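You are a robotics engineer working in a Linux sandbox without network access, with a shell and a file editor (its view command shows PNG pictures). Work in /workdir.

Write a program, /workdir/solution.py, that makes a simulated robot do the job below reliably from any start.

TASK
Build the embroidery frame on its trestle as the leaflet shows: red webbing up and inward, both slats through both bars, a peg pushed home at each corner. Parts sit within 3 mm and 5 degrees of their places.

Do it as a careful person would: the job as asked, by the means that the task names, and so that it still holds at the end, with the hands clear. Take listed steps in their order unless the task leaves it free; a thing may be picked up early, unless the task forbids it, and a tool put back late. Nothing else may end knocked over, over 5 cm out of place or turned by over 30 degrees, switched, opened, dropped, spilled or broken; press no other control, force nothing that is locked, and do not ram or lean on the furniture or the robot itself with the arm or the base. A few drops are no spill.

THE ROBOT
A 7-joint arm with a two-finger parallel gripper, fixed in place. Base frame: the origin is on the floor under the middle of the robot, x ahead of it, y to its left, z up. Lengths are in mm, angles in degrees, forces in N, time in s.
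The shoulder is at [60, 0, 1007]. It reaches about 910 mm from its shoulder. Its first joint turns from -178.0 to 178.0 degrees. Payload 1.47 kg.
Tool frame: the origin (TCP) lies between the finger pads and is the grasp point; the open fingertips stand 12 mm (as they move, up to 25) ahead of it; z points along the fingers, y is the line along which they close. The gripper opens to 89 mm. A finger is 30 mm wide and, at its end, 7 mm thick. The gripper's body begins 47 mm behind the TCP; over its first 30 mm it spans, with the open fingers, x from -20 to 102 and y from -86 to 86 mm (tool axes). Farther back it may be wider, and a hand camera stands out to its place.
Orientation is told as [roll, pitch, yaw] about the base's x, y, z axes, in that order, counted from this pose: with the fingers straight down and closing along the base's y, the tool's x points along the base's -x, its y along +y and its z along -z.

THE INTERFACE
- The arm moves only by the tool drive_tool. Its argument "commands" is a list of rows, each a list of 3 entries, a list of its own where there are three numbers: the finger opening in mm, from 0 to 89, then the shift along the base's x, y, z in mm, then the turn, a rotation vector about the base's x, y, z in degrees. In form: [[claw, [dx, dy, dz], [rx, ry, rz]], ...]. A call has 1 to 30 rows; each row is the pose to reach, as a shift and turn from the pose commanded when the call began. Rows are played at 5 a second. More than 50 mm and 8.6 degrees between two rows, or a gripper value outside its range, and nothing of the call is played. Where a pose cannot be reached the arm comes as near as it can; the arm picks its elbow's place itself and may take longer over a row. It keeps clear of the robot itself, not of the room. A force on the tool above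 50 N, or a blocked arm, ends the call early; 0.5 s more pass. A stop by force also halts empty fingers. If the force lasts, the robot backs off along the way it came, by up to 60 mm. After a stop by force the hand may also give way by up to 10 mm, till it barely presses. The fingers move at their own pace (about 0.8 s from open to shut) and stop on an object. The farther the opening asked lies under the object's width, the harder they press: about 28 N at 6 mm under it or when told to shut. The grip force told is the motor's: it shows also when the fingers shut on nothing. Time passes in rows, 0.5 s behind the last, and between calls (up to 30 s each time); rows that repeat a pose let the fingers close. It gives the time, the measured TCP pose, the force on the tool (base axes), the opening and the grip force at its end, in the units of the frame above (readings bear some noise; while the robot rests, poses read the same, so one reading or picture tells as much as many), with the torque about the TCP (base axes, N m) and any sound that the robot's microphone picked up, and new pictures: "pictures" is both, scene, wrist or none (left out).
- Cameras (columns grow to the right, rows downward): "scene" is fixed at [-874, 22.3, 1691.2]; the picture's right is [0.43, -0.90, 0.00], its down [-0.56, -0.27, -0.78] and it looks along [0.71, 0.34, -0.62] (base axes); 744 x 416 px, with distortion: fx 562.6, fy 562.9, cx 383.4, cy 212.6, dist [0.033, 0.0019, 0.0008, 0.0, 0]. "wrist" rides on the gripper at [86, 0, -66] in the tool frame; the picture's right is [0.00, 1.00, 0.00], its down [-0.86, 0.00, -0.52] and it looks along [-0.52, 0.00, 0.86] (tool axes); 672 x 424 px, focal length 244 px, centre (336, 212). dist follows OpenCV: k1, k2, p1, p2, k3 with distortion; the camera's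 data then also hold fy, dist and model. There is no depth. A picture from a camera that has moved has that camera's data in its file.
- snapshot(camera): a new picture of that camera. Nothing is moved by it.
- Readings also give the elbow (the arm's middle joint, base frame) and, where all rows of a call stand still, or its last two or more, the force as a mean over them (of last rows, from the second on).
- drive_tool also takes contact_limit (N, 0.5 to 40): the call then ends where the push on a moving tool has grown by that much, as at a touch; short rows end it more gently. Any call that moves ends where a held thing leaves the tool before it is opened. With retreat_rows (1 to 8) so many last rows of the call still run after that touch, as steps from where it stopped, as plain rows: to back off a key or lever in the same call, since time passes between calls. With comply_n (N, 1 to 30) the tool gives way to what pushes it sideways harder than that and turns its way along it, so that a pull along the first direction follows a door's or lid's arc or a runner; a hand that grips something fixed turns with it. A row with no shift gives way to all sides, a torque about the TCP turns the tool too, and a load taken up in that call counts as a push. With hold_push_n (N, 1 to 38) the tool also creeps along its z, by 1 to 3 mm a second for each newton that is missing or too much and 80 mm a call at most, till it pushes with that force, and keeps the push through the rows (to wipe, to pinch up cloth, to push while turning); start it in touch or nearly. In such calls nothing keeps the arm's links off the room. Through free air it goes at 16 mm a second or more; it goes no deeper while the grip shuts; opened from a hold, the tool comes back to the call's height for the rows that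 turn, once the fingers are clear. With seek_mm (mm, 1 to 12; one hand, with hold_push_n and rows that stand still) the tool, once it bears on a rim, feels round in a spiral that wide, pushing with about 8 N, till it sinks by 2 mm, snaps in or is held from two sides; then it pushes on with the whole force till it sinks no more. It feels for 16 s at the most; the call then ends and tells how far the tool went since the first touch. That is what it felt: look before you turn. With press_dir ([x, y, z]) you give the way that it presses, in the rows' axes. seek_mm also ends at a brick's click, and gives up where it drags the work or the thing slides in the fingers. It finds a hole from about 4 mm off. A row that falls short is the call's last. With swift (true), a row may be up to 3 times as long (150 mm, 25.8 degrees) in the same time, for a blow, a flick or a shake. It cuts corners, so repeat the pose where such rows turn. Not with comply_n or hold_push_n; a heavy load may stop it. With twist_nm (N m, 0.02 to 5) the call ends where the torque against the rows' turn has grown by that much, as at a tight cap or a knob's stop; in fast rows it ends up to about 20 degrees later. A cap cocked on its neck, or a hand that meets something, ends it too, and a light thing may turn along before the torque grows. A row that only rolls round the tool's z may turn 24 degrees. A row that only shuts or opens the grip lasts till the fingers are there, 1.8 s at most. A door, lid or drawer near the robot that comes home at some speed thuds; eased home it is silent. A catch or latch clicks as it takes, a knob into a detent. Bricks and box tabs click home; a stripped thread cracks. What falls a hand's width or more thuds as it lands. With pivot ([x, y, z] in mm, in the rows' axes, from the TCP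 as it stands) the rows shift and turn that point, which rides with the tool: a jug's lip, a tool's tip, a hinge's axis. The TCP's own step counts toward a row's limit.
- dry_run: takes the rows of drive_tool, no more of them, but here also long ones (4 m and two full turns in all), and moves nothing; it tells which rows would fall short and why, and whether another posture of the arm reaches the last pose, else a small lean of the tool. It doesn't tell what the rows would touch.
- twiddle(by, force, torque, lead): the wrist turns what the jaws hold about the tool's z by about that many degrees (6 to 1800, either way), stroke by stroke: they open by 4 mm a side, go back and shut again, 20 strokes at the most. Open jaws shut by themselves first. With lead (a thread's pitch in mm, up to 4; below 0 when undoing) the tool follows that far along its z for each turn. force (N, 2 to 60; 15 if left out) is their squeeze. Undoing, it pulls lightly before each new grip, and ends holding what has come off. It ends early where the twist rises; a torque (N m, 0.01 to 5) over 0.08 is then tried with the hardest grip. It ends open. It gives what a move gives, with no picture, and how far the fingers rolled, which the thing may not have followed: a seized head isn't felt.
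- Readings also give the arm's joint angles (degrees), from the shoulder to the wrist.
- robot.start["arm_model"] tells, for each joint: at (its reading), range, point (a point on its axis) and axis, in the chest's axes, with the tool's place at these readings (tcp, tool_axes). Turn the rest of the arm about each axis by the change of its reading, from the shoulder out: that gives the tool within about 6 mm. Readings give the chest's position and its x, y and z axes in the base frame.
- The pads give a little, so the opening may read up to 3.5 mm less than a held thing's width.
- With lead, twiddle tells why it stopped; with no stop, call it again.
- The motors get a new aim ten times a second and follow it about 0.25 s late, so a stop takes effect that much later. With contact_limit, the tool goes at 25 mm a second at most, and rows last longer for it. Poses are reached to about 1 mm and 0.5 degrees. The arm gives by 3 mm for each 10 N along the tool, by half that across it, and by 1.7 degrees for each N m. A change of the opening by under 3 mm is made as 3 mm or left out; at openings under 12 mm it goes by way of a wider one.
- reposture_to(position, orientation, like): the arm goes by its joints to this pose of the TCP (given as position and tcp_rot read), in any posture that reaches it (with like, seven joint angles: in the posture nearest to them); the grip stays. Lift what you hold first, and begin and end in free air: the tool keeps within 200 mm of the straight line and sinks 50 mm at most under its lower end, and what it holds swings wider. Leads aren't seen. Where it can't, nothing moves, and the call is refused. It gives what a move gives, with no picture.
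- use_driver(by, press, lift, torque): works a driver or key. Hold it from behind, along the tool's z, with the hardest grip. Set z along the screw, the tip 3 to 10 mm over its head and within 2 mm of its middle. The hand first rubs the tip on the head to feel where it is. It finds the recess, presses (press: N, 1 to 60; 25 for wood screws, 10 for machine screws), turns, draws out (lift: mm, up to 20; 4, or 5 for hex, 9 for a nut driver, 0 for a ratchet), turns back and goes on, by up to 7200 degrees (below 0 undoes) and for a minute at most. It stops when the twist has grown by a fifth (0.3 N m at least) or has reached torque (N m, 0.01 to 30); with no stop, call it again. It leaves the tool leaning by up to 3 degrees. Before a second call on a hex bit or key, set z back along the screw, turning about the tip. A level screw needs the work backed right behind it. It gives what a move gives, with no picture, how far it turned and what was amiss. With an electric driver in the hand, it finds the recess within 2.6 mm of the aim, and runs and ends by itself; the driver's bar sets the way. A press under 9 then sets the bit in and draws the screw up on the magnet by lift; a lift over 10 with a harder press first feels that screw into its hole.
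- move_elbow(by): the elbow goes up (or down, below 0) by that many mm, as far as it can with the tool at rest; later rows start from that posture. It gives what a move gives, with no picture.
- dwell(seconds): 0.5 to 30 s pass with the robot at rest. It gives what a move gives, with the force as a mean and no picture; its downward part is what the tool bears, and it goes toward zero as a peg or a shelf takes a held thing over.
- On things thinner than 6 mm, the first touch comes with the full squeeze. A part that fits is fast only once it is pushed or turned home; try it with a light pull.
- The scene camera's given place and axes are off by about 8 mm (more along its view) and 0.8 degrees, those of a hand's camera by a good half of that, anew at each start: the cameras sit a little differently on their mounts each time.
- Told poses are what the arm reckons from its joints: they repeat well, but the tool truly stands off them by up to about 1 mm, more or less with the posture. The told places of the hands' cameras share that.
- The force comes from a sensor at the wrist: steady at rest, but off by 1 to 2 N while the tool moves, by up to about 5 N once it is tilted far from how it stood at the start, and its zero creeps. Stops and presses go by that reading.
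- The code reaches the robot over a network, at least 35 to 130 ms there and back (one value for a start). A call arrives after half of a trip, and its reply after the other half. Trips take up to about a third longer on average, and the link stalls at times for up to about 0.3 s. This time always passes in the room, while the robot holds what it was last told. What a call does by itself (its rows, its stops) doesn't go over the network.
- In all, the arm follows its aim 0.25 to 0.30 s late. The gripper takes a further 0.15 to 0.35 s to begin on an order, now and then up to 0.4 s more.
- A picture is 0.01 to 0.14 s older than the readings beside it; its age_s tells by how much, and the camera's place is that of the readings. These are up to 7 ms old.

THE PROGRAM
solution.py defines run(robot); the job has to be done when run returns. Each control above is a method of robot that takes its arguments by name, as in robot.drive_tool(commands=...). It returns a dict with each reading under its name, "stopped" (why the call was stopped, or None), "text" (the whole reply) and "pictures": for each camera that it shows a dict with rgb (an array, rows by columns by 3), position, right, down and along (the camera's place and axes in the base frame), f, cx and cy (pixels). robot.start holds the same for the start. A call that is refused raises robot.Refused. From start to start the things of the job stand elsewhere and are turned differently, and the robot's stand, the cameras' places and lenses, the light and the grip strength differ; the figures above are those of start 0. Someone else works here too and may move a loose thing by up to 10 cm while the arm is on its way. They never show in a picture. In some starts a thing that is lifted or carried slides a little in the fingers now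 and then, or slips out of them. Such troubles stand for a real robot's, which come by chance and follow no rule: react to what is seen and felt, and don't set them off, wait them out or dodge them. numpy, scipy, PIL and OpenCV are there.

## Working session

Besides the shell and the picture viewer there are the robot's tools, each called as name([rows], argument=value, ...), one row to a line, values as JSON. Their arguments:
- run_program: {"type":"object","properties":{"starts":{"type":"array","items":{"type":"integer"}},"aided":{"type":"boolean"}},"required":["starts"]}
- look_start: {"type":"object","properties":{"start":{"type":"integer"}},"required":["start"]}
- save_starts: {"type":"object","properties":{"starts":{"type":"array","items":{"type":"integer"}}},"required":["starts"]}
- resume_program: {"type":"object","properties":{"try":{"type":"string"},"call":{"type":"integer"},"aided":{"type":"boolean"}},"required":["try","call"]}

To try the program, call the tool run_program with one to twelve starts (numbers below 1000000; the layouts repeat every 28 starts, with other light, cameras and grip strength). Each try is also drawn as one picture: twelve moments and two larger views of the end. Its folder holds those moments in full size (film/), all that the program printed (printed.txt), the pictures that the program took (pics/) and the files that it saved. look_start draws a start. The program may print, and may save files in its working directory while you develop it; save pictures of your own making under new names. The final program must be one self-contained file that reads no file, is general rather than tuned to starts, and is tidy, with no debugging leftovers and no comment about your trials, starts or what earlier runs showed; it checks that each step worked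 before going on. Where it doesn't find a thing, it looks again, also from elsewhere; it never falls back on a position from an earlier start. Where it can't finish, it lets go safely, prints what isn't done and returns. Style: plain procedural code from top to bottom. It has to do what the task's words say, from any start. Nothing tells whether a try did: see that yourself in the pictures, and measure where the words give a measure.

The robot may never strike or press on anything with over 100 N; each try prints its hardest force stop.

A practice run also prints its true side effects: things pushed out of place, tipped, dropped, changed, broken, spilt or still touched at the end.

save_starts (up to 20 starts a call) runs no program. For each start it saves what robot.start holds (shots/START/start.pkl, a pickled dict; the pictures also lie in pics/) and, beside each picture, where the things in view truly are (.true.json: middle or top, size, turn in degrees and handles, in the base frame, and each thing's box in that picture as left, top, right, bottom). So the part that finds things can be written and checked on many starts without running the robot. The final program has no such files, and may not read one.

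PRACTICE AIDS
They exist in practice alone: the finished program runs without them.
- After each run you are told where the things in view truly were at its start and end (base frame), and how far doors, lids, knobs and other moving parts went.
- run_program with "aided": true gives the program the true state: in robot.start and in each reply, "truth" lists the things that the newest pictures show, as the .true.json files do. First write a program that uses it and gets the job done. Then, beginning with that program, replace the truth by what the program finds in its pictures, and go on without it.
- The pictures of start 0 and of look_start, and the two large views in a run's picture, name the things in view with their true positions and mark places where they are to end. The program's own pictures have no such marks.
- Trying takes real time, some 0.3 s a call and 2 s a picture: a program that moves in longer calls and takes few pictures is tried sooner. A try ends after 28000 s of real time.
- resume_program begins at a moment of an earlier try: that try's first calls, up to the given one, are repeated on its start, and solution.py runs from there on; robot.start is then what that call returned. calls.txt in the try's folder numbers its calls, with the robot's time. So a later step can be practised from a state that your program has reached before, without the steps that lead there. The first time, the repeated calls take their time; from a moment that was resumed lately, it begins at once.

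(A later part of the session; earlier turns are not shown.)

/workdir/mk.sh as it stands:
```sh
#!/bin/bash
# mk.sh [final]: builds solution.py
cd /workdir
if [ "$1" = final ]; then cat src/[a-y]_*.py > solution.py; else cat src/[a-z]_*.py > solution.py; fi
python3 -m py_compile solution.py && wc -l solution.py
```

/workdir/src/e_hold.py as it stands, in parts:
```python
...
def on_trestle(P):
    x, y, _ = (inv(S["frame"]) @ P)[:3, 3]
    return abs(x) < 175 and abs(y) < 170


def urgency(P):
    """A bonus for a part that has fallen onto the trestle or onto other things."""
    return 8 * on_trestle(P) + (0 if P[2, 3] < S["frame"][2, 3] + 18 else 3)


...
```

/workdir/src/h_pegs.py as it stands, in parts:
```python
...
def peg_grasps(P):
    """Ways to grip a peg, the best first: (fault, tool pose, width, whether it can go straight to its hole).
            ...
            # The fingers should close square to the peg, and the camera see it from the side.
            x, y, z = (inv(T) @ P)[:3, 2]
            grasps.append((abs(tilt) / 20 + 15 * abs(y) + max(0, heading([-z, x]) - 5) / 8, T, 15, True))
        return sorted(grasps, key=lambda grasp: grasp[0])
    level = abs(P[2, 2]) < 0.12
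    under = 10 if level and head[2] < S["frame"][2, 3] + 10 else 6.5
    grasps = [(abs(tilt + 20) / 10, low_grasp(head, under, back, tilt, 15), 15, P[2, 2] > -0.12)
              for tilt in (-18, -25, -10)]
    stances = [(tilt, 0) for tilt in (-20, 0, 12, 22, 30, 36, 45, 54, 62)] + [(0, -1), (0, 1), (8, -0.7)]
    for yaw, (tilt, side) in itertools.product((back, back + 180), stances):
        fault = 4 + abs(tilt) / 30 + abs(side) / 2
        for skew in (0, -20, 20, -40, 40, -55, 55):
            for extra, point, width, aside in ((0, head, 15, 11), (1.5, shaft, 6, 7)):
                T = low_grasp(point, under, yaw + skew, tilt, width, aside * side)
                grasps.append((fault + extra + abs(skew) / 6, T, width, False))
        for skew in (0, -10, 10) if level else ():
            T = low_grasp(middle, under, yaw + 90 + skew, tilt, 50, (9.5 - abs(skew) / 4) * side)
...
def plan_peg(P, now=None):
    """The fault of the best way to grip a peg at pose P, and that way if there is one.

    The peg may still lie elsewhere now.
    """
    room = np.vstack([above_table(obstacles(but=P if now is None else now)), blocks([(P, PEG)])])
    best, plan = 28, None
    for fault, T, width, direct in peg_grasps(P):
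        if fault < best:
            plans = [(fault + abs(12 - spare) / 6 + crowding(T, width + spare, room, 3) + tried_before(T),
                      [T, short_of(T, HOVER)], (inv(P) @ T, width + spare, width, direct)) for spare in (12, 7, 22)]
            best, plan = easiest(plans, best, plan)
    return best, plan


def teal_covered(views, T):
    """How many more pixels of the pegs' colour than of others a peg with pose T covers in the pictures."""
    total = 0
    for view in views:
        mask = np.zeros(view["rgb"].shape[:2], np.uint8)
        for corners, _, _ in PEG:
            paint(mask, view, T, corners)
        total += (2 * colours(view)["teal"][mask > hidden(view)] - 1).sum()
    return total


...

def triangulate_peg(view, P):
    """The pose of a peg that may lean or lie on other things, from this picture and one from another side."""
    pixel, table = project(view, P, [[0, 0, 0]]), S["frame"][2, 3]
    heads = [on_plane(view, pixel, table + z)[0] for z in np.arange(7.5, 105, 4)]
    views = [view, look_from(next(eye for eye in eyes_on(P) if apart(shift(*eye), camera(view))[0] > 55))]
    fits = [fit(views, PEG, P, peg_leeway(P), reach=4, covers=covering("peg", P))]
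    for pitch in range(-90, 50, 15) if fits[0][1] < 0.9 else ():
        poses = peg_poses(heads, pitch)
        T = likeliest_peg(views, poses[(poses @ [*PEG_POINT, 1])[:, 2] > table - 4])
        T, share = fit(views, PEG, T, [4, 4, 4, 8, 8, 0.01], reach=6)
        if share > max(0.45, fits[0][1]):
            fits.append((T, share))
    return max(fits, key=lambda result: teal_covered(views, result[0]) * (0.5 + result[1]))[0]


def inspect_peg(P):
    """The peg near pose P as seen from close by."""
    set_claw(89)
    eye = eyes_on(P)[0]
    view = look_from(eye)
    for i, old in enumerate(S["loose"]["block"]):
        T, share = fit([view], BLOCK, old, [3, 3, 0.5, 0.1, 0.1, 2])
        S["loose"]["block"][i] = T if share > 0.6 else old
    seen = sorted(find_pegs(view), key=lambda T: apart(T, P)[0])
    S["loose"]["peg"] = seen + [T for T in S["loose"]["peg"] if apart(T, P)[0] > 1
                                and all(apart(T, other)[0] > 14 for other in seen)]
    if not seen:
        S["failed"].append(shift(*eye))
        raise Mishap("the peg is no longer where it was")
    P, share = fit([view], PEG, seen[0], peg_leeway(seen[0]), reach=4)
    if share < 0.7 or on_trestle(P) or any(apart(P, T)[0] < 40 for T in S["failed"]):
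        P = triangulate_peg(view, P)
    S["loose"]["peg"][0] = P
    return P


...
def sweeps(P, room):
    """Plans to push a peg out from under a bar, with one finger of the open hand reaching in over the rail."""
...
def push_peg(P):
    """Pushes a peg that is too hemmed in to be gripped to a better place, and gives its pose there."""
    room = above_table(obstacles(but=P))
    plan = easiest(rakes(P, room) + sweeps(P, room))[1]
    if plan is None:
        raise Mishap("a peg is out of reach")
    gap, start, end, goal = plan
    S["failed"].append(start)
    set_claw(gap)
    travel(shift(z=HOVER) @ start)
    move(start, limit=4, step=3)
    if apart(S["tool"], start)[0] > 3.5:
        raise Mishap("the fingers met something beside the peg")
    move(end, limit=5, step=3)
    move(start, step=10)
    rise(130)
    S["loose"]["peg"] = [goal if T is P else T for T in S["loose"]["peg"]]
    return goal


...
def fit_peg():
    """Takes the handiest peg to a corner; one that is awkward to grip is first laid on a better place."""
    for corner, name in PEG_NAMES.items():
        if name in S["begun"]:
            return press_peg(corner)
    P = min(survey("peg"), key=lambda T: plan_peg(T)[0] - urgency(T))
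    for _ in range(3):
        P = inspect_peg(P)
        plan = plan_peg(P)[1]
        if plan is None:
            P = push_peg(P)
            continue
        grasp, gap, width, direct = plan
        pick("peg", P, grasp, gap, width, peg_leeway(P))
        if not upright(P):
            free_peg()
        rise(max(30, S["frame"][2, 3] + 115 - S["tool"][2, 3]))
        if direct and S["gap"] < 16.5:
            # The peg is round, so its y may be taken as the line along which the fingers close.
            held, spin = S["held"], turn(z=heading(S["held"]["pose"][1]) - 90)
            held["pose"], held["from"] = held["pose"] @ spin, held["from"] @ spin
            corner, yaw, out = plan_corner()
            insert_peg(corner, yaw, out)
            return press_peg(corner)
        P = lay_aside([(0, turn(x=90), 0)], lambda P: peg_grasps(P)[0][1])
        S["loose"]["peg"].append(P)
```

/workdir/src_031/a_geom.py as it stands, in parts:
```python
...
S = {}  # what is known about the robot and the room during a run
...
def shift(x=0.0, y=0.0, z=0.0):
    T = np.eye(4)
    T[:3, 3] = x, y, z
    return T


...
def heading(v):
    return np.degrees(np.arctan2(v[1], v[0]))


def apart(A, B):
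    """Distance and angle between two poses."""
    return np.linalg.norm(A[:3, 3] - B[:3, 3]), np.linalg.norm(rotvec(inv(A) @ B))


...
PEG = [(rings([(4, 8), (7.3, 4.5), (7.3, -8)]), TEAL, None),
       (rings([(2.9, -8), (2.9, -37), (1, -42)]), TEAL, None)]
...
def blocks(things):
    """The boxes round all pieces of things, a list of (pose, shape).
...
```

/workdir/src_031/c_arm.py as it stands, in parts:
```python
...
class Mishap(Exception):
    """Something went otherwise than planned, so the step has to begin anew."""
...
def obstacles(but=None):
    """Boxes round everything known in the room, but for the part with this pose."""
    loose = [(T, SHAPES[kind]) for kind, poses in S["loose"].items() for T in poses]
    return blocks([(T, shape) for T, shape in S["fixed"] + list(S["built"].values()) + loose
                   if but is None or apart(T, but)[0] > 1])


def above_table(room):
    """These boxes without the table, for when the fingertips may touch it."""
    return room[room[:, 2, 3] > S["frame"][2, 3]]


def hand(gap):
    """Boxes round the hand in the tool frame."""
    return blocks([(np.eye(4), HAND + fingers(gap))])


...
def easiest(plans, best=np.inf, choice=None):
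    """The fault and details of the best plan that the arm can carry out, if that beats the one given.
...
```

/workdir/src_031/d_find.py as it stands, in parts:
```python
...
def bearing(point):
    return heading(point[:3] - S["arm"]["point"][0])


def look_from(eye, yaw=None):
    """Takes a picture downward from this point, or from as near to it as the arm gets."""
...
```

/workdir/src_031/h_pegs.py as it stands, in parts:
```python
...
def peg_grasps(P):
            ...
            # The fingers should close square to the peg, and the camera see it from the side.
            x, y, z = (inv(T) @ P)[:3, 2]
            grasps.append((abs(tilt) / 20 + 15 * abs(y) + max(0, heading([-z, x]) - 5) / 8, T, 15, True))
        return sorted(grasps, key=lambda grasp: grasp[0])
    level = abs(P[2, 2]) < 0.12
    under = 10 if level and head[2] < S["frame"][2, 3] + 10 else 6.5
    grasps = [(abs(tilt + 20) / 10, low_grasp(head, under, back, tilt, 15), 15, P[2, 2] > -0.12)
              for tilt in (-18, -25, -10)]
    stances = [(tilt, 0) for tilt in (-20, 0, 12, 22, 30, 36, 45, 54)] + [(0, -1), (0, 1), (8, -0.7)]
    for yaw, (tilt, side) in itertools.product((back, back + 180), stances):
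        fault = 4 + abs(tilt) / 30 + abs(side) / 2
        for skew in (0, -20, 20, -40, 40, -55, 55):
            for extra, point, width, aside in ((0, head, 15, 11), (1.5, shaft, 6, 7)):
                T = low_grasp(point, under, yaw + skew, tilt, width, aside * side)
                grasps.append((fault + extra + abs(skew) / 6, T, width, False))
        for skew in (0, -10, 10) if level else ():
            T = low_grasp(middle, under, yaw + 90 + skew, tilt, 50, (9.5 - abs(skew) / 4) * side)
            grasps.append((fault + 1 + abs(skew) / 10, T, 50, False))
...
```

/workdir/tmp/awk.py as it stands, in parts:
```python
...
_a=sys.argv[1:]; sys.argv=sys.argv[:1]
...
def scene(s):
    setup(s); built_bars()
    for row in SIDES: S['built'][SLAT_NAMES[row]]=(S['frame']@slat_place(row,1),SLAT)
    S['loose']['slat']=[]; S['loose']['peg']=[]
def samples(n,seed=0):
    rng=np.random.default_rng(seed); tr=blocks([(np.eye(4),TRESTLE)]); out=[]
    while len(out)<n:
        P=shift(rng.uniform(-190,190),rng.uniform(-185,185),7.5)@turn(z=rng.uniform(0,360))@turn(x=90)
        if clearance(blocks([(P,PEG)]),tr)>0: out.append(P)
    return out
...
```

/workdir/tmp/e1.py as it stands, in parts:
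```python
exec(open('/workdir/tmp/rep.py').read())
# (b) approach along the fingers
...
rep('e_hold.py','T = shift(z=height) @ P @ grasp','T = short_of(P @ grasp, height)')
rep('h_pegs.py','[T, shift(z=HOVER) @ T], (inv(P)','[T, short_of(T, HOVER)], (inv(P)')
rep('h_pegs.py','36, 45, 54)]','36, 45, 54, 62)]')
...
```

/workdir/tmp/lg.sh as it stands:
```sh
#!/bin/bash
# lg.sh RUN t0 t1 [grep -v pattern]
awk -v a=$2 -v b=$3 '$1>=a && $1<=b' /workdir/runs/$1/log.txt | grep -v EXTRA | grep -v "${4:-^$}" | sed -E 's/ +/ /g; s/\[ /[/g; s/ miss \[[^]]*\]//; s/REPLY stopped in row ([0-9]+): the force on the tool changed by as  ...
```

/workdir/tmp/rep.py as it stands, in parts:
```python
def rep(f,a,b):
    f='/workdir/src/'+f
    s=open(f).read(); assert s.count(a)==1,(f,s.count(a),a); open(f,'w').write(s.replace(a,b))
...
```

```bash
cd /workdir && W=165 tmp/lg.sh 032_start60 372 402 | grep -vE "claw|reposture|easiest" | head -30; echo; W=165 tmp/lg.sh 032_start59 505 805 | grep -vE "claw|reposture|easiest|out_of_place|fit (trestle|bar|slat|block)|see_peg|find_parts|CHECK" | cut -c1-150 | sed -n 12,120p
```

```text
 375 move True limit 6 [-25.6 99.7 65.53] [-0.05 -0.4 0.2 ] F [-0.1 0.2 -0.3] [54 46 2 77 -2 57 102]
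 378 move True limit 6 [-66.26 100.54 65.43] [0.2 0.84 -0.1 ] F [-0.1 0.1 -0.2] [57 48 2 73 -2 58 105]
 379 look 51 tool [-65.97 100.54 65.53 0. -0.5 179.81] gap 24.0
 379 fit slat [51] share 0.96 [0.17 99.91 48.41 0.01 -0.08 179.74] moved [0.38 0.13 -0.33 0.1 -0.17 -0.23]
 379 fit trestle [51] share 0.97 [-0.07 -0.41 0.04 -0. 0. 0.03] moved [-0.07 -0.41 0.04 -0. 0. 0.03]
 381 move True [-66.32 99.88 149.93] [-0.42 -0.71 -0.1 ] F [-0.2 0.2 -0.4] [57 43 2 68 -2 69 105]
 382 look 52 tool [-66.25 100.23 150.23 0. -0.5 179.71] gap 34.4
 382 fit slat [52] share 0.93 [-0.59 99.9 48.59 -0.55 -0.09 179.67] moved [0.76 0.01 0.18 -0.01 0.36 -0.07]
 382 fit trestle [52] share 0.93 [-0.14 -0.34 0.42 -0. 0. -0.02] moved [-0.14 -0.34 0.42 -0. 0. -0.02]
 389 look 53 tool [329.76 -99.95 278.36 24.36 23.97 -87.87] gap 88.8
 389 find_parts ('block',) [[391, -2, 15, 0, 0, 4]]
 389 find_pegs () [[-97, -32, 8, 21, 116, 116], [434, 50, 8, 17, 118, 119], [137, -105, 7, 1, 127, 127]]
 389 plan_peg 28.0 [-97. -32. 8. 21. 116. 116.] None
 389 plan_peg 14.7 [434. 50. 8. 17. 118. 119.] ((27, 15, False), 'tilt 0', 'skew -40')
 389 plan_peg 14.7 [137. -105. 7. 1. 127. 127.] ((72, 50, False), 'tilt 0', 'skew -90')
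 397 look 54 tool [160.8 -197.93 104.23 9.62 29.68 -34.65] gap 88.8
 397 fit block [54] share 1.00 [391.69 -1.59 14.65 -0.02 0.02 4.09] moved [0.83 -0. 0.03 -0. 0. 0.03]
 397 find_pegs () [[140, -107, 7, 53, 90, 91]]
 397 fit peg [54] share 0.68 [139.94 -106.78 7.46 52.15 90.84 91.01] moved [0.08 -0. -0.03 -0.04 0.56 0. ]
 400 look 55 tool [330.37 -162.61 117.24 15.7 28.37 -55.78] gap 88.8
 400 fit peg [54, 55] share 0.93 [139.68 -107.62 7.39 54.36 88.36 88.64] moved [-0.6 -0.06 -0.65 -0.08 -3.49 -0.01]
 400 triangulated [139.94 -106.78 7.46 52.15 90.84 91.01] [139.68 -107.62 7.39 54.36 88.36 88.64]
 400 plan_peg 28.0 [140. -108. 7. 54. 88. 89.] None
 400 plan_peg 0.2 [175. -90. 7. 54. 88. 89.] ((27, 15, np.True_), 'tilt 18', 'skew 0')
 400 plan_peg 0.2 [202. -76. 7. 54. 88. 89.] ((27, 15, np.True_), 'tilt 18', 'skew 0')
 400 plan_peg 0.2 [238. -58. 7. 54. 88. 89.] ((27, 15, np.True_), 'tilt 18', 'skew 0')
 400 MISHAP a peg is out of reach

 514 plan_peg 28.0 [-111. 79. 7. 90. -0. -0.] None
 535 move True limit 4 [-88.03 20.82 63.36] [-0.62 -0.23 0.55] F [0. -0.2 -0.3] [86 45 4 89 56 63 144]
 540 move True limit 5 [-139.33 21.38 53.53] [0.09 0.32 0.22] F [0.1 -0.5 0.1] [90 46 6 89 57 58 146]
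 541 move True [-87.53 21.32 63.06] [-0.12 0.27 0.25] F [-0.2 -0.5 -0.4] [85 46 5 88 55 63 145]
 543 move True [-87.4 21.09 192.36] [0.2 -0.2 -0.7] F [-0.3 -0.4 -0.7] [86 34 3 87 52 72 156]
 543 DRAGGED [-111.5 9.05 7.44 89.72 -0.15 -0.1 ] [-128.01 9.05 7.44 89.72 -0.15 -0.1 ]
 548 look 72 tool [-105.48 -64.01 119.83 5.1 6.88 -72.52] gap 88.9
 548 find_pegs () [[92, -18, 8, 73, -62, -62], [111, 53, 8, 80, 50, 50], [-125, 14, 7, 90, -1, -1]]
 548 fit peg [72] share 0.61 [-125.31 13.34 7.43 90.05 -0.35 -0.31] moved [0.12 0. 0.78 0.01 0.28 0. ]
 551 look 73 tool [-130.55 4.77 128.23 4.9 7.02 -72.01] gap 88.9
 551 fit peg [72, 73] share 0.91 [-125.36 9.33 7.39 89.87 0.07 0.11] moved [-0.02 -0.04 4.01 -0.18 0.54 -0. ]
 551 triangulated [-125.31 13.34 7.43 90.05 -0.35 -0.31] [-125.36 9.33 7.39 89.87 0.07 0.11]
 551 plan_peg 28.0 [-125. 9. 7. 90. 0. 0.] None
 551 plan_peg 28.0 [-125. -31. 7. 90. 0. 0.] None
 551 plan_peg 28.0 [-125. -61. 7. 90. 0. 0.] None
 551 plan_peg 28.0 [-125. -101. 7. 90. 0. 0.] None
 551 plan_peg 28.0 [-125. 49. 7. 90. 0. 0.] None
 551 plan_peg 28.0 [-126. 79. 7. 90. 0. 0.] None
 571 move True limit 4 [-144.57 -20.92 26.41] [0.1 -0.21 -0.46] F [-0.1 -0.4 -0.5] [105 52 21 76 -42 75 49]
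 576 move True limit 5 [-145.02 31.68 27.43] [-0.24 -0.61 0.54] F [-0.4 -0.4 -0.4] [108 64 19 54 -42 82 41]
 578 move True [-144.47 -20.52 26.71] [0.2 0.19 -0.16] F [-0.3 -0.4 -0.1] [105 52 20 76 -42 75 49]
 579 move True [-144.54 -20.25 157.11] [-0. 0.3 0.4] F [-0.4 -0.3 0. ] [105 43 22 71 -38 88 42]
 579 DRAGGED [-125.36 9.33 7.39 89.87 0.07 0.11] [-125.45 49.33 7.4 89.87 0.07 0.11]
 584 look 74 tool [-104.42 -23.91 119.44 5.04 6.68 -73.52] gap 88.9
 584 find_pegs () [[110, 53, 8, 80, 50, 50], [92, -18, 8, 74, -62, -62]]
 584 fit peg [74] share 0.89 [91.73 -17.85 7.49 73.33 -61.92 -62.27] moved [-0.04 -0.01 0.05 -0.18 -0.18 -0. ]
 586 look 75 tool [-58.7 -59.17 140.85 5.44 6.58 -77.02] gap 88.9
 586 fit peg [74, 75] share 1.00 [91.59 -18.01 7.49 72.83 -62.68 -63.09] moved [0.14 -0. 0.16 -0.06 -1.07 -0. ]
 586 triangulated [91.73 -17.85 7.49 73.33 -61.92 -62.27] [91.59 -18.01 7.49 72.83 -62.68 -63.09]
 586 plan_peg 14.7 [92. -18. 7. 73. -63. -63.] ((57, 50, False), 'tilt 0', 'skew -80')
 593 look 76 tool [108.58 -15.41 107.96 0.27 0.06 -91.45] gap 56.7
 596 move True limit 4 [108.61 -15. 54.96] [0.23 0.49 -0.6 ] F [-0.5 0. -0.4] [83 32 2 103 -2 45 -2]
 597 look 77 tool [108.61 -15.1 55.16 -0.12 -0.01 -91.45] gap 56.7
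 600 TOUCH row 11
 600 move False limit 4 [108.42 -15.59 26.06] [0.03 -0.11 3.5 ] F [-0.2 -0.5 0.3] [83 35 2 103 -2 42 -2]
 600 MISHAP the fingers met something above the peg
 603 move True [108.26 -16.52 150.25] [-1.8 -0.6 0.2] F [-0.4 0. -0.8] [82 24 4 99 -2 58 -2]
 608 look 78 tool [-19.93 -53.95 178.38 32.23 18.87 -116.45] gap 88.9
 613 look 79 tool [330.06 -99.15 278.36 24.19 24.14 -87.93] gap 88.9
 613 find_pegs () [[-119, 35, 7, 89, -14, -14], [111, 51, 8, 21, 116, 116]]
 613 plan_peg 28.0 [-119. 35. 7. 89. -14. -14.] None
 613 plan_peg 28.0 [111. 51. 8. 21. 116. 116.] None
 620 look 80 tool [-222.45 121.08 117.01 18.65 27.19 -66.33] gap 88.9
 620 find_pegs () []
 620 MISHAP the peg is no longer where it was
 622 move True [-216.85 106.28 142.4 ] [-0.08 -0.38 -0.39] F [-0.3 -0.2 -0.7] [101 42 14 85 -19 24 12]
 623 move True [-216.96 106.38 149.9 ] [-0.1 0.1 -0. ] F [-0.1 -0.2 -0.8] [101 41 14 85 -18 25 11]
 627 look 81 tool [-19.43 -53.84 178.08 32.36 18.61 -116.33] gap 88.9
 633 look 82 tool [329.76 -99.75 278.26 24.18 24.09 -87.4 ] gap 88.9
 633 find_pegs () [[-119, 35, 7, 89, -14, -14]]
 633 plan_peg 28.0 [-119. 35. 7. 89. -14. -14.] None
 639 look 83 tool [-263.99 48.75 116.97 17.07 27.65 -61.63] gap 88.9
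 639 find_pegs () []
 639 MISHAP the peg is no longer where it was
 641 move True [-257.29 34.25 142.37] [-0.22 -0.74 -0.34] F [-0.1 -0.1 -0.8] [99 34 20 99 -27 19 19]
 642 move True [-256.69 34.45 149.47] [0.6 0.2 -0.4] F [-0.3 0. -0.9] [98 33 20 99 -26 20 18]
 646 look 84 tool [-19.93 -53.95 178.18 32.31 18.8 -116.73] gap 88.9
 651 look 85 tool [329.96 -99.25 278.36 24.11 24.34 -87.6 ] gap 88.9
 651 find_pegs () [[-119, 35, 8, 89, -14, -14]]
 651 plan_peg 28.0 [-119. 35. 8. 89. -14. -14.] None
 658 look 86 tool [-249.32 -25.44 116.86 8.12 30.24 -28.57] gap 88.9
 658 find_pegs () []
 658 MISHAP the peg is no longer where it was
 660 move True [-236.22 -33.03 142.36] [-0.32 0.05 -0.32] F [-0.2 0.2 -0.6] [82 27 36 113 10 20 -48]
 661 move True [-236.13 -33.04 149.96] [0.1 0. 0.1] F [-0.1 -0.3 -0.6] [81 26 36 113 11 21 -48]
 666 look 87 tool [-20.13 -54.05 178.28 32.5 18.89 -116.43] gap 88.9
 671 look 88 tool [330.26 -99.55 278.66 24.24 24.21 -87.55] gap 88.9
 671 find_pegs () [[-119, 35, 7, 89, -14, -14]]
 671 plan_peg 28.0 [-119. 35. 7. 89. -14. -14.] None
 676 look 89 tool [-203.47 -81.2 116.87 -0.32 30.97 0.86] gap 88.9
 676 find_pegs () []
 676 MISHAP the peg is no longer where it was
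 679 move True [-187.68 -81.39 142.88] [0.25 -0.47 0.39] F [-0.4 0.4 -0.5] [81 20 28 114 30 43 -95]
 680 move True [-187.28 -81.49 149.68] [0.4 -0.1 -0.2] F [-0.1 0.2 -0.3] [81 20 28 113 30 44 -94]
 686 look 90 tool [-19.93 -54.05 178.58 32.19 18.27 -116.71] gap 88.9
 691 look 91 tool [329.76 -99.05 277.96 24.52 24.26 -87.74] gap 88.9
 691 find_pegs () [[-119, 35, 7, 89, -14, -14]]
 691 plan_peg 28.0 [-119. 35. 7. 89. -14. -14.] None
 699 look 92 tool [-210.96 24.3 104.69 35.02 16.63 -125.28] gap 88.9
 699 find_pegs () [[-119, 35, 7, 89, -14, -14], [93, -18, 7, 73, -63, -63]]
 699 fit peg [92] share 0.86 [-118.56 35.43 7.44 89.33 -13.07 -13.03] moved [0.12 -0. -0.12 0.03 1.2 0. ]
 702 look 93 tool [-141.47 -83.54 128.2 4.61 7.13 -68.02] gap 88.9
 702 fit peg [92, 93] share 1.00 [-118.62 35.17 7.42 89.15 -14.02 -14. ] moved [0.01 -0.02 0.26 -0.07 -1.23 0. ]
 702 triangulated [-118.56 35.43 7.44 89.33 -13.07 -13.03] [-118.62 35.17 7.42 89.15 -14.02 -14. ]
 702 plan_peg 28.0 [-119. 35. 7. 89. -14. -14.] None
 702 plan_peg 28.0 [-131. -3. 7. 89. -14. -14.] None
 702 plan_peg 28.0 [-140. -31. 7. 89. -14. -14.] None
 702 plan_peg 11.5 [-152. -70. 7. 89. -14. -14.] ((62, 50, False), 'tilt 8', 'skew 90')
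 702 plan_peg 28.0 [-106. 73. 7. 89. -14. -14.] None
 725 move True limit 4 [-87.15 39.12 62.46] [0.27 0.14 -0.34] F [-0.5 -0.2 -0.2] [87 49 2 83 55 65 146]
 729 move True limit 5 [-140.14 38.27 53.43] [-0.73 -0.71 0.13] F [0. 0.4 0.3] [91 50 4 83 57 60 147]
 731 move True [-86.85 38.92 62.66] [0.57 -0.06 -0.14] F [-0.4 0.3 -0.4] [88 49 1 83 56 66 146]
 733 move True [-87.32 39.29 192.16] [-0.4 0.4 -0.5] F [-0.6 0.4 -0.3] [87 37 1 81 52 74 157]
 733 DRAGGED [-118.62 35.17 7.42 89.15 -14.02 -14. ] [-129.23 35.17 7.42 89.15 -14.02 -14. ]
 739 look 94 tool [-221.85 22.59 104.78 34.28 17.01 -124.41] gap 88.9
 739 find_pegs () [[-128, 36, 7, 89, -19, -18], [93, -18, 8, 74, -62, -62]]
 739 fit peg [94] share 0.93 [-128.22 36.45 7.41 88.68 -18.53 -18.47] moved [-0. -0.01 0.02 0.02 -0.01 -0. ]
 742 look 95 tool [-273.48 48.14 117.16 16.94 27.9 -60.47] gap 88.9
 742 fit peg [94, 95] share 0.98 [-128.17 36.4 7.38 88.51 -18.33 -18.33] moved [0.07 -0.03 0.02 -0.19 0.21 0. ]
 742 triangulated [-128.22 36.45 7.41 88.68 -18.53 -18.47] [-128.17 36.4 7.38 88.51 -18.33 -18.33]
 742 plan_peg 28.0 [-128. 36. 7. 89. -18. -18.] None
 742 plan_peg 15.6 [-144. -0. 7. 89. -18. -18.] ((37, 15, False), 'tilt 0', 'skew 55')
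 742 plan_peg 6.9 [-156. -28. 7. 89. -18. -18.] ((62, 50, False), 'tilt 8', 'skew 80')
 742 plan_peg 5.7 [-172. -65. 7. 89. -18. -18.] ((62, 50, False), 'tilt 0', 'skew 90')
 742 plan_peg 28.0 [-112. 73. 7. 89. -18. -18.] None
 742 MISHAP a peg is out of reach
 753 move True [-266.69 33.94 142.06] [-0.4 -0.48 -0.89] F [0.3 -0.3 -0.7] [95 36 26 98 -34 21 23]
 754 move True [-266.79 33.84 150.46] [-0.1 -0.1 0.6] F [-0.1 -0.2 -0.5] [94 35 26 98 -33 22 22]
 759 look 96 tool [-19.53 -53.74 178.48 32.12 18.81 -116.47] gap 88.9
```

```bash
cd /workdir && python3 tmp/show.py 032_start59 1 -80 -83 -92 -77
```

```text
(no output)
```

View /workdir/tmp/a.png

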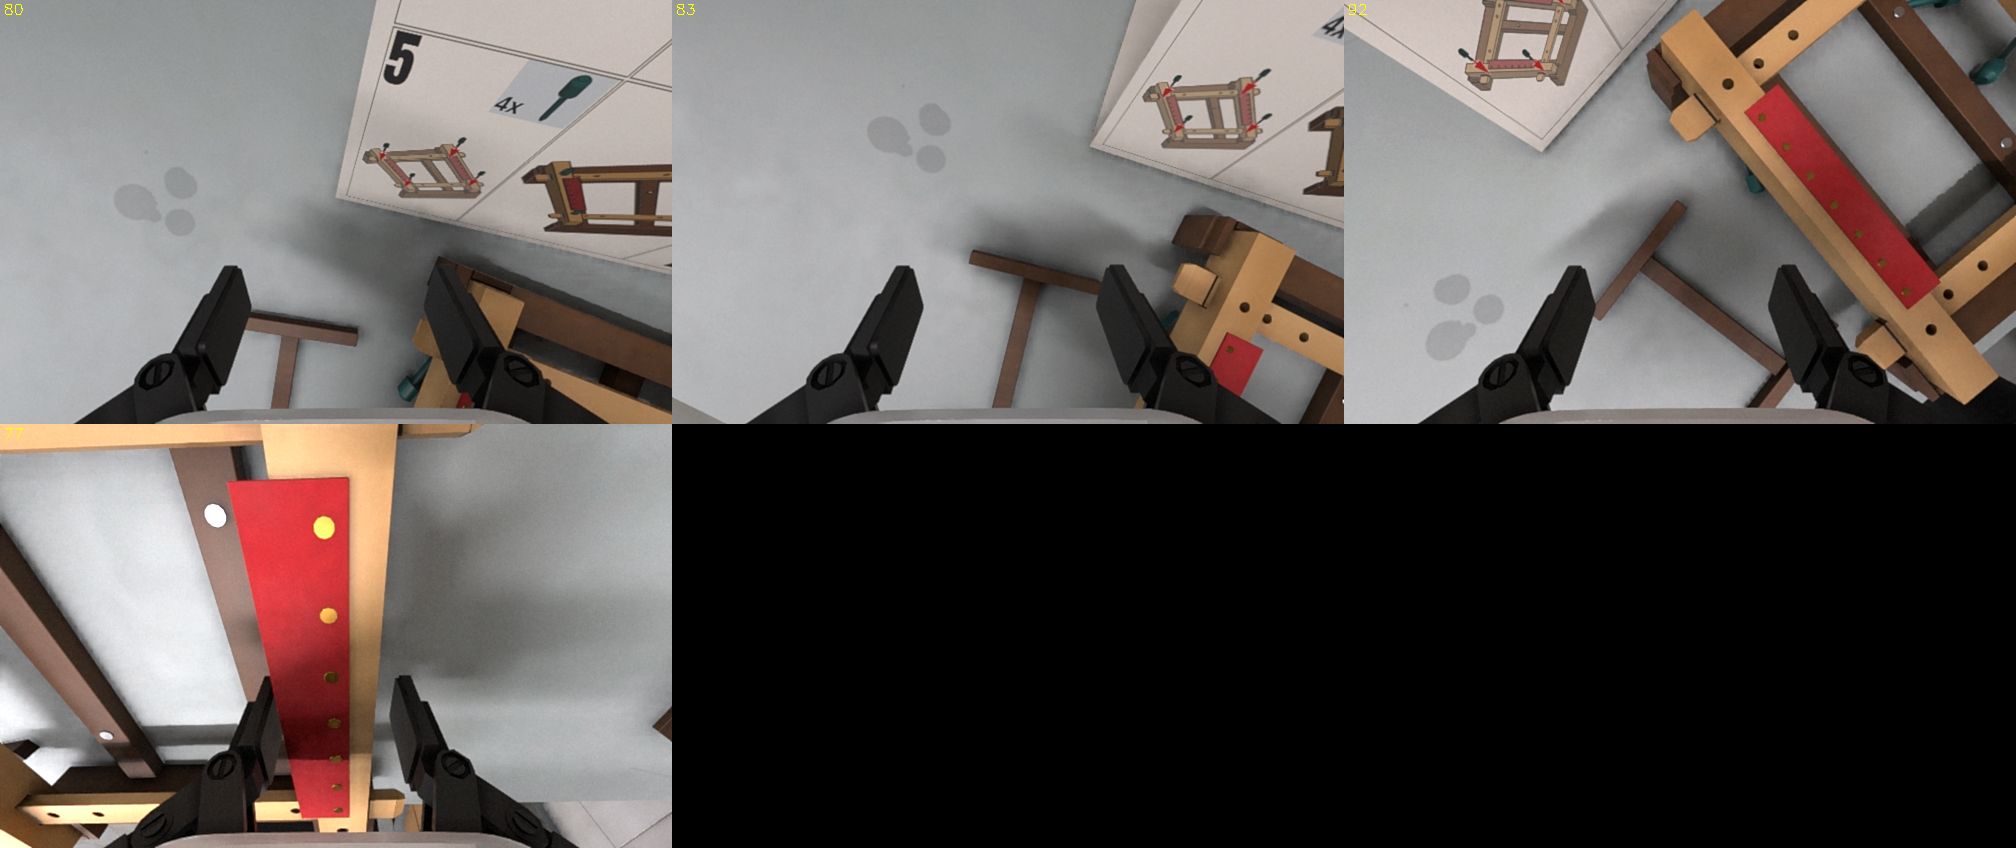

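```bash
cd /workdir && cat > tmp/e2.py <<'E'
exec(open('/workdir/tmp/rep.py').read())
rep('h_pegs.py','''def triangulate_peg(view, P):''','''def look_at(P, eye):
    """A picture from this place, with the hand turned so that its fingers don't hide the part at pose P."""
    toward = P[:3, 3] - eye
    aside = (bearing(eye) - heading(toward) + 180) % 360 - 180
    return look_from(eye, heading(toward) + np.clip(aside, -65, 65) if np.hypot(*toward[:2]) > 100 else None)


def triangulate_peg(view, P):''')
rep('h_pegs.py','look_from(next(eye for eye','look_at(P, next(eye for eye')
rep('h_pegs.py','    view = look_from(eye)\n','    view = look_at(P, eye)\n')
rep('h_pegs.py','''36, 45, 54, 62)] + [(0, -1), (0, 1), (8, -0.7)]''','''36, 45, 54)]
    stances += [(0, -1), (0, 1), (8, -0.7), (45, -0.3), (54, -0.3), (62, -0.25)]''')
rep('h_pegs.py','''    room = np.vstack([above_table(obstacles(but=P if now is None else now)), blocks([(P, PEG)])])
    best, plan = 28, None
    for fault, T, width, direct in peg_grasps(P):
        if fault < best:
''','''    others = above_table(obstacles(but=P if now is None else now))
    room, best, plan = np.vstack([others, blocks([(P, PEG)])]), 28, None
    for fault, T, width, direct in peg_grasps(P):
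        if fault < best and clearance(T @ hand(0), others) > 0:  # the fingers mustn't straddle anything else
''')
rep('h_pegs.py','''    if share < 0.7 or on_trestle(P) or any(apart(P, T)[0] < 40 for T in S["failed"]):''','''    if share < 0.7 or on_trestle(P) or troubles(P):''')
rep('h_pegs.py','''        S["failed"].append(shift(*eye))
''','''        S["failed"] += [P, shift(*eye)]
''')
rep('h_pegs.py','''    if plan is None:
        raise Mishap("a peg is out of reach")
''','''    if plan is None:
        S["failed"].append(P)
        raise Mishap("a peg is out of reach")
''')
rep('h_pegs.py','''plan_peg(T)[0] - urgency(T))''','''plan_peg(T)[0] - urgency(T) + 8 * troubles(T))''')
rep('h_pegs.py','''def teal_covered(views, T):''','''def troubles(P):
    """How often something has failed near the peg at pose P."""
    return sum(apart(P, T)[0] < 40 for T in S["failed"])


def teal_covered(views, T):''')
E
python3 tmp/e2.py && ./mk.sh && cat > tmp/t13.py <<'E'
import sys
_b=sys.argv[1:]; sys.argv=sys.argv[:1]
exec(open('/workdir/tmp/awk.py').read().split("if _a[:1]==['map']")[0])
_c=clearance
def clearance(a,b):
    ra=abs(a[:,:3,:3]).sum(2); rb=abs(b[:,:3,:3]).sum(2)
    d=(abs(a[:,None,:3,3]-b[None,:,:3,3])-ra[:,None]-rb[None]).max(2)
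    if d.min()>12: return d.min()
    return _c(a[(d<=12).any(1)],b[(d<=12).any(0)])
scene(int(_b[0])); res=[]
for P in [P for P in samples(1500,2) if 70<P[0,3]<150 and abs(P[1,3])<128][:int(_b[1])]:
    Q=S['frame']@P; f,_=plan_peg(Q); k=0
    if f>=28:
        room=above_table(obstacles(but=Q)); p=easiest(sweeps(Q,room))[1]
        k=2 if p is None else 1 if plan_peg(p[3])[0]<28 else 3
    res.append((P,k,f))
pickle.dump(res,open('tmp/t13_%s.pkl'%_b[0],'wb'))
print(_b[0],'grasp/sweep+grasp/none/sweep only',[sum(k==i for _,k,_ in res) for i in range(4)])
E
export OMP_NUM_THREADS=1 OPENBLAS_NUM_THREADS=1; time (for l in 3 4; do timeout 500 python3 tmp/t13.py $l 110 & done; wait); python3 tmp/t10.py tmp/t13_3.pkl tmp/t13_4.pkl
```

```text
1823 solution.py
3 grasp/sweep+grasp/none/sweep only [54, 21, 14, 21]
4 grasp/sweep+grasp/none/sweep only [57, 26, 11, 16]
real	0m40.077s
user	1m17.252s
sys	0m0.104s
```

View /workdir/tmp/a.png

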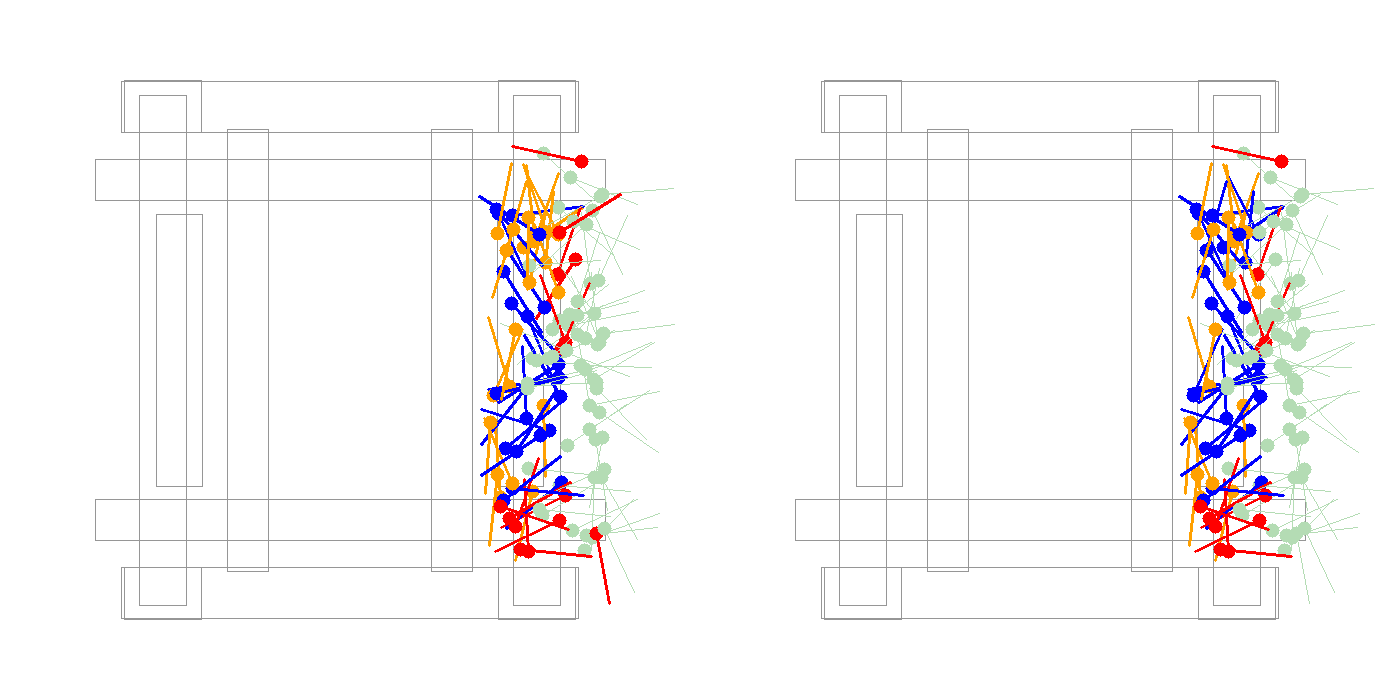

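```bash
cd /workdir && echo '{"60": [[141,-107,205],[105,40,90],[112,-35,235]], "59": [[90,-20,10],[117,60,160],[100,-55,270]]}' > tmp/pre.json && ./mk.sh
```

```text
1823 solution.py
```

run_program(starts=[60,59], aided=true)

```text
start 60: the program ran to its end; ended at 972 s after 501 calls; force stops 0; side effects: none; picture: runs/033_start60/film.png
truly, at the start (base frame, mm): frame bar middle [551.0, 337.0, 755.0], turned -56.0 degrees; frame slat middle [162.0, 636.0, 755.0], turned 62.0 degrees; frame bar middle [584.0, 245.0, 755.0], turned -45.0 degrees; frame slat middle [219.0, 606.0, 755.0], turned 62.0 degrees; corner peg middle [699.0, 50.0, 747.0], turned 53.0 degrees; corner peg middle [593.0, 185.0, 747.0], turned 135.0 degrees; corner peg middle [707.0, 170.0, 747.0], turned 119.0 degrees; corner peg middle [762.0, 306.0, 747.0], turned -153.0 degrees
truly, at the end (base frame, mm): frame bar middle [454.0, 376.0, 789.0], turned 135.0 degrees; frame slat middle [450.0, 522.0, 787.0], turned 135.0 degrees; frame bar middle [305.0, 525.0, 789.0], turned -45.0 degrees; frame slat middle [308.0, 379.0, 787.0], turned 135.0 degrees; corner peg middle [494.0, 413.0, 747.0], turned -45.0 degrees; corner peg middle [528.0, 444.0, 793.0], turned -165.0 degrees; corner peg middle [372.0, 599.0, 793.0], turned -90.0 degrees; corner peg middle [420.0, 328.0, 747.0], turned 96.0 degrees; corner peg block middle [654.0, 172.0, 755.0], turned -41.0 degrees
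Trying again: a peg is out of reach
Trying again: a peg is out of reach
Trying again: a peg is out of reach
Trying again: a peg is out of reach
Trying again: a peg is out of reach
Trying again: a peg is out of reach
Trying again: a peg is out of reach
Trying again: a peg is out of reach
Trying again: a peg is out of reach
Trying again: a peg is out of reach
Trying again: a peg is out of reach
Trying again: a peg is out of reach
Not seen in place: near left peg, near right peg.
calls 502 looks 126 cpu 119 ['686', '711', '736', '762', '787', '812', '838', '863', '888', '914', '940', '965']

start 59: the program ran to its end; ended at 994 s after 527 calls; force stops 0; side effects: none; picture: runs/033_start59/film.png
truly, at the start (base frame, mm): frame bar middle [222.0, 584.0, 755.0], turned 3.0 degrees; frame slat middle [-251.0, 550.0, 755.0], turned 103.0 degrees; frame bar middle [286.0, 596.0, 755.0], turned 1.0 degrees; frame slat middle [-188.0, 564.0, 755.0], turned 103.0 degrees; corner peg middle [468.0, 582.0, 747.0], turned 110.0 degrees; corner peg middle [421.0, 532.0, 748.0], turned 172.0 degrees; corner peg middle [337.0, 651.0, 747.0], turned 177.0 degrees; corner peg middle [293.0, 800.0, 747.0], turned -2.0 degrees; corner peg block middle [380.0, 586.0, 755.0], turned 0.0 degrees
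truly, at the end (base frame, mm): frame bar middle [-105.0, 586.0, 789.0], turned 0.0 degrees; frame slat middle [0.0, 687.0, 787.0], turned 0.0 degrees; frame bar middle [105.0, 586.0, 789.0], turned 180.0 degrees; frame slat middle [1.0, 487.0, 787.0], turned 180.0 degrees; corner peg middle [-110.0, 687.0, 793.0], turned -87.0 degrees; corner peg middle [112.0, 668.0, 747.0], turned 79.0 degrees; corner peg middle [110.0, 686.0, 793.0], turned -165.0 degrees; corner peg middle [128.0, 515.0, 748.0], turned 178.0 degrees; corner peg block middle [380.0, 586.0, 755.0], turned 0.0 degrees
Trying again: a peg is out of reach
Trying again: the peg is no longer where it was
Trying again: a peg is out of reach
Trying again: a peg is out of reach
Trying again: a peg is out of reach
Trying again: a peg is out of reach
Trying again: a peg is out of reach
Trying again: a peg is out of reach
Trying again: the peg isn't between the fingers
Trying again: a peg is out of reach
Trying again: a peg is out of reach
Trying again: a peg is out of reach
Not seen in place: near left peg, near right peg.
calls 528 looks 133 cpu 118 ['680', '702', '722', '777', '801', '824', '850', '875', '918', '940', '965', '989']
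```

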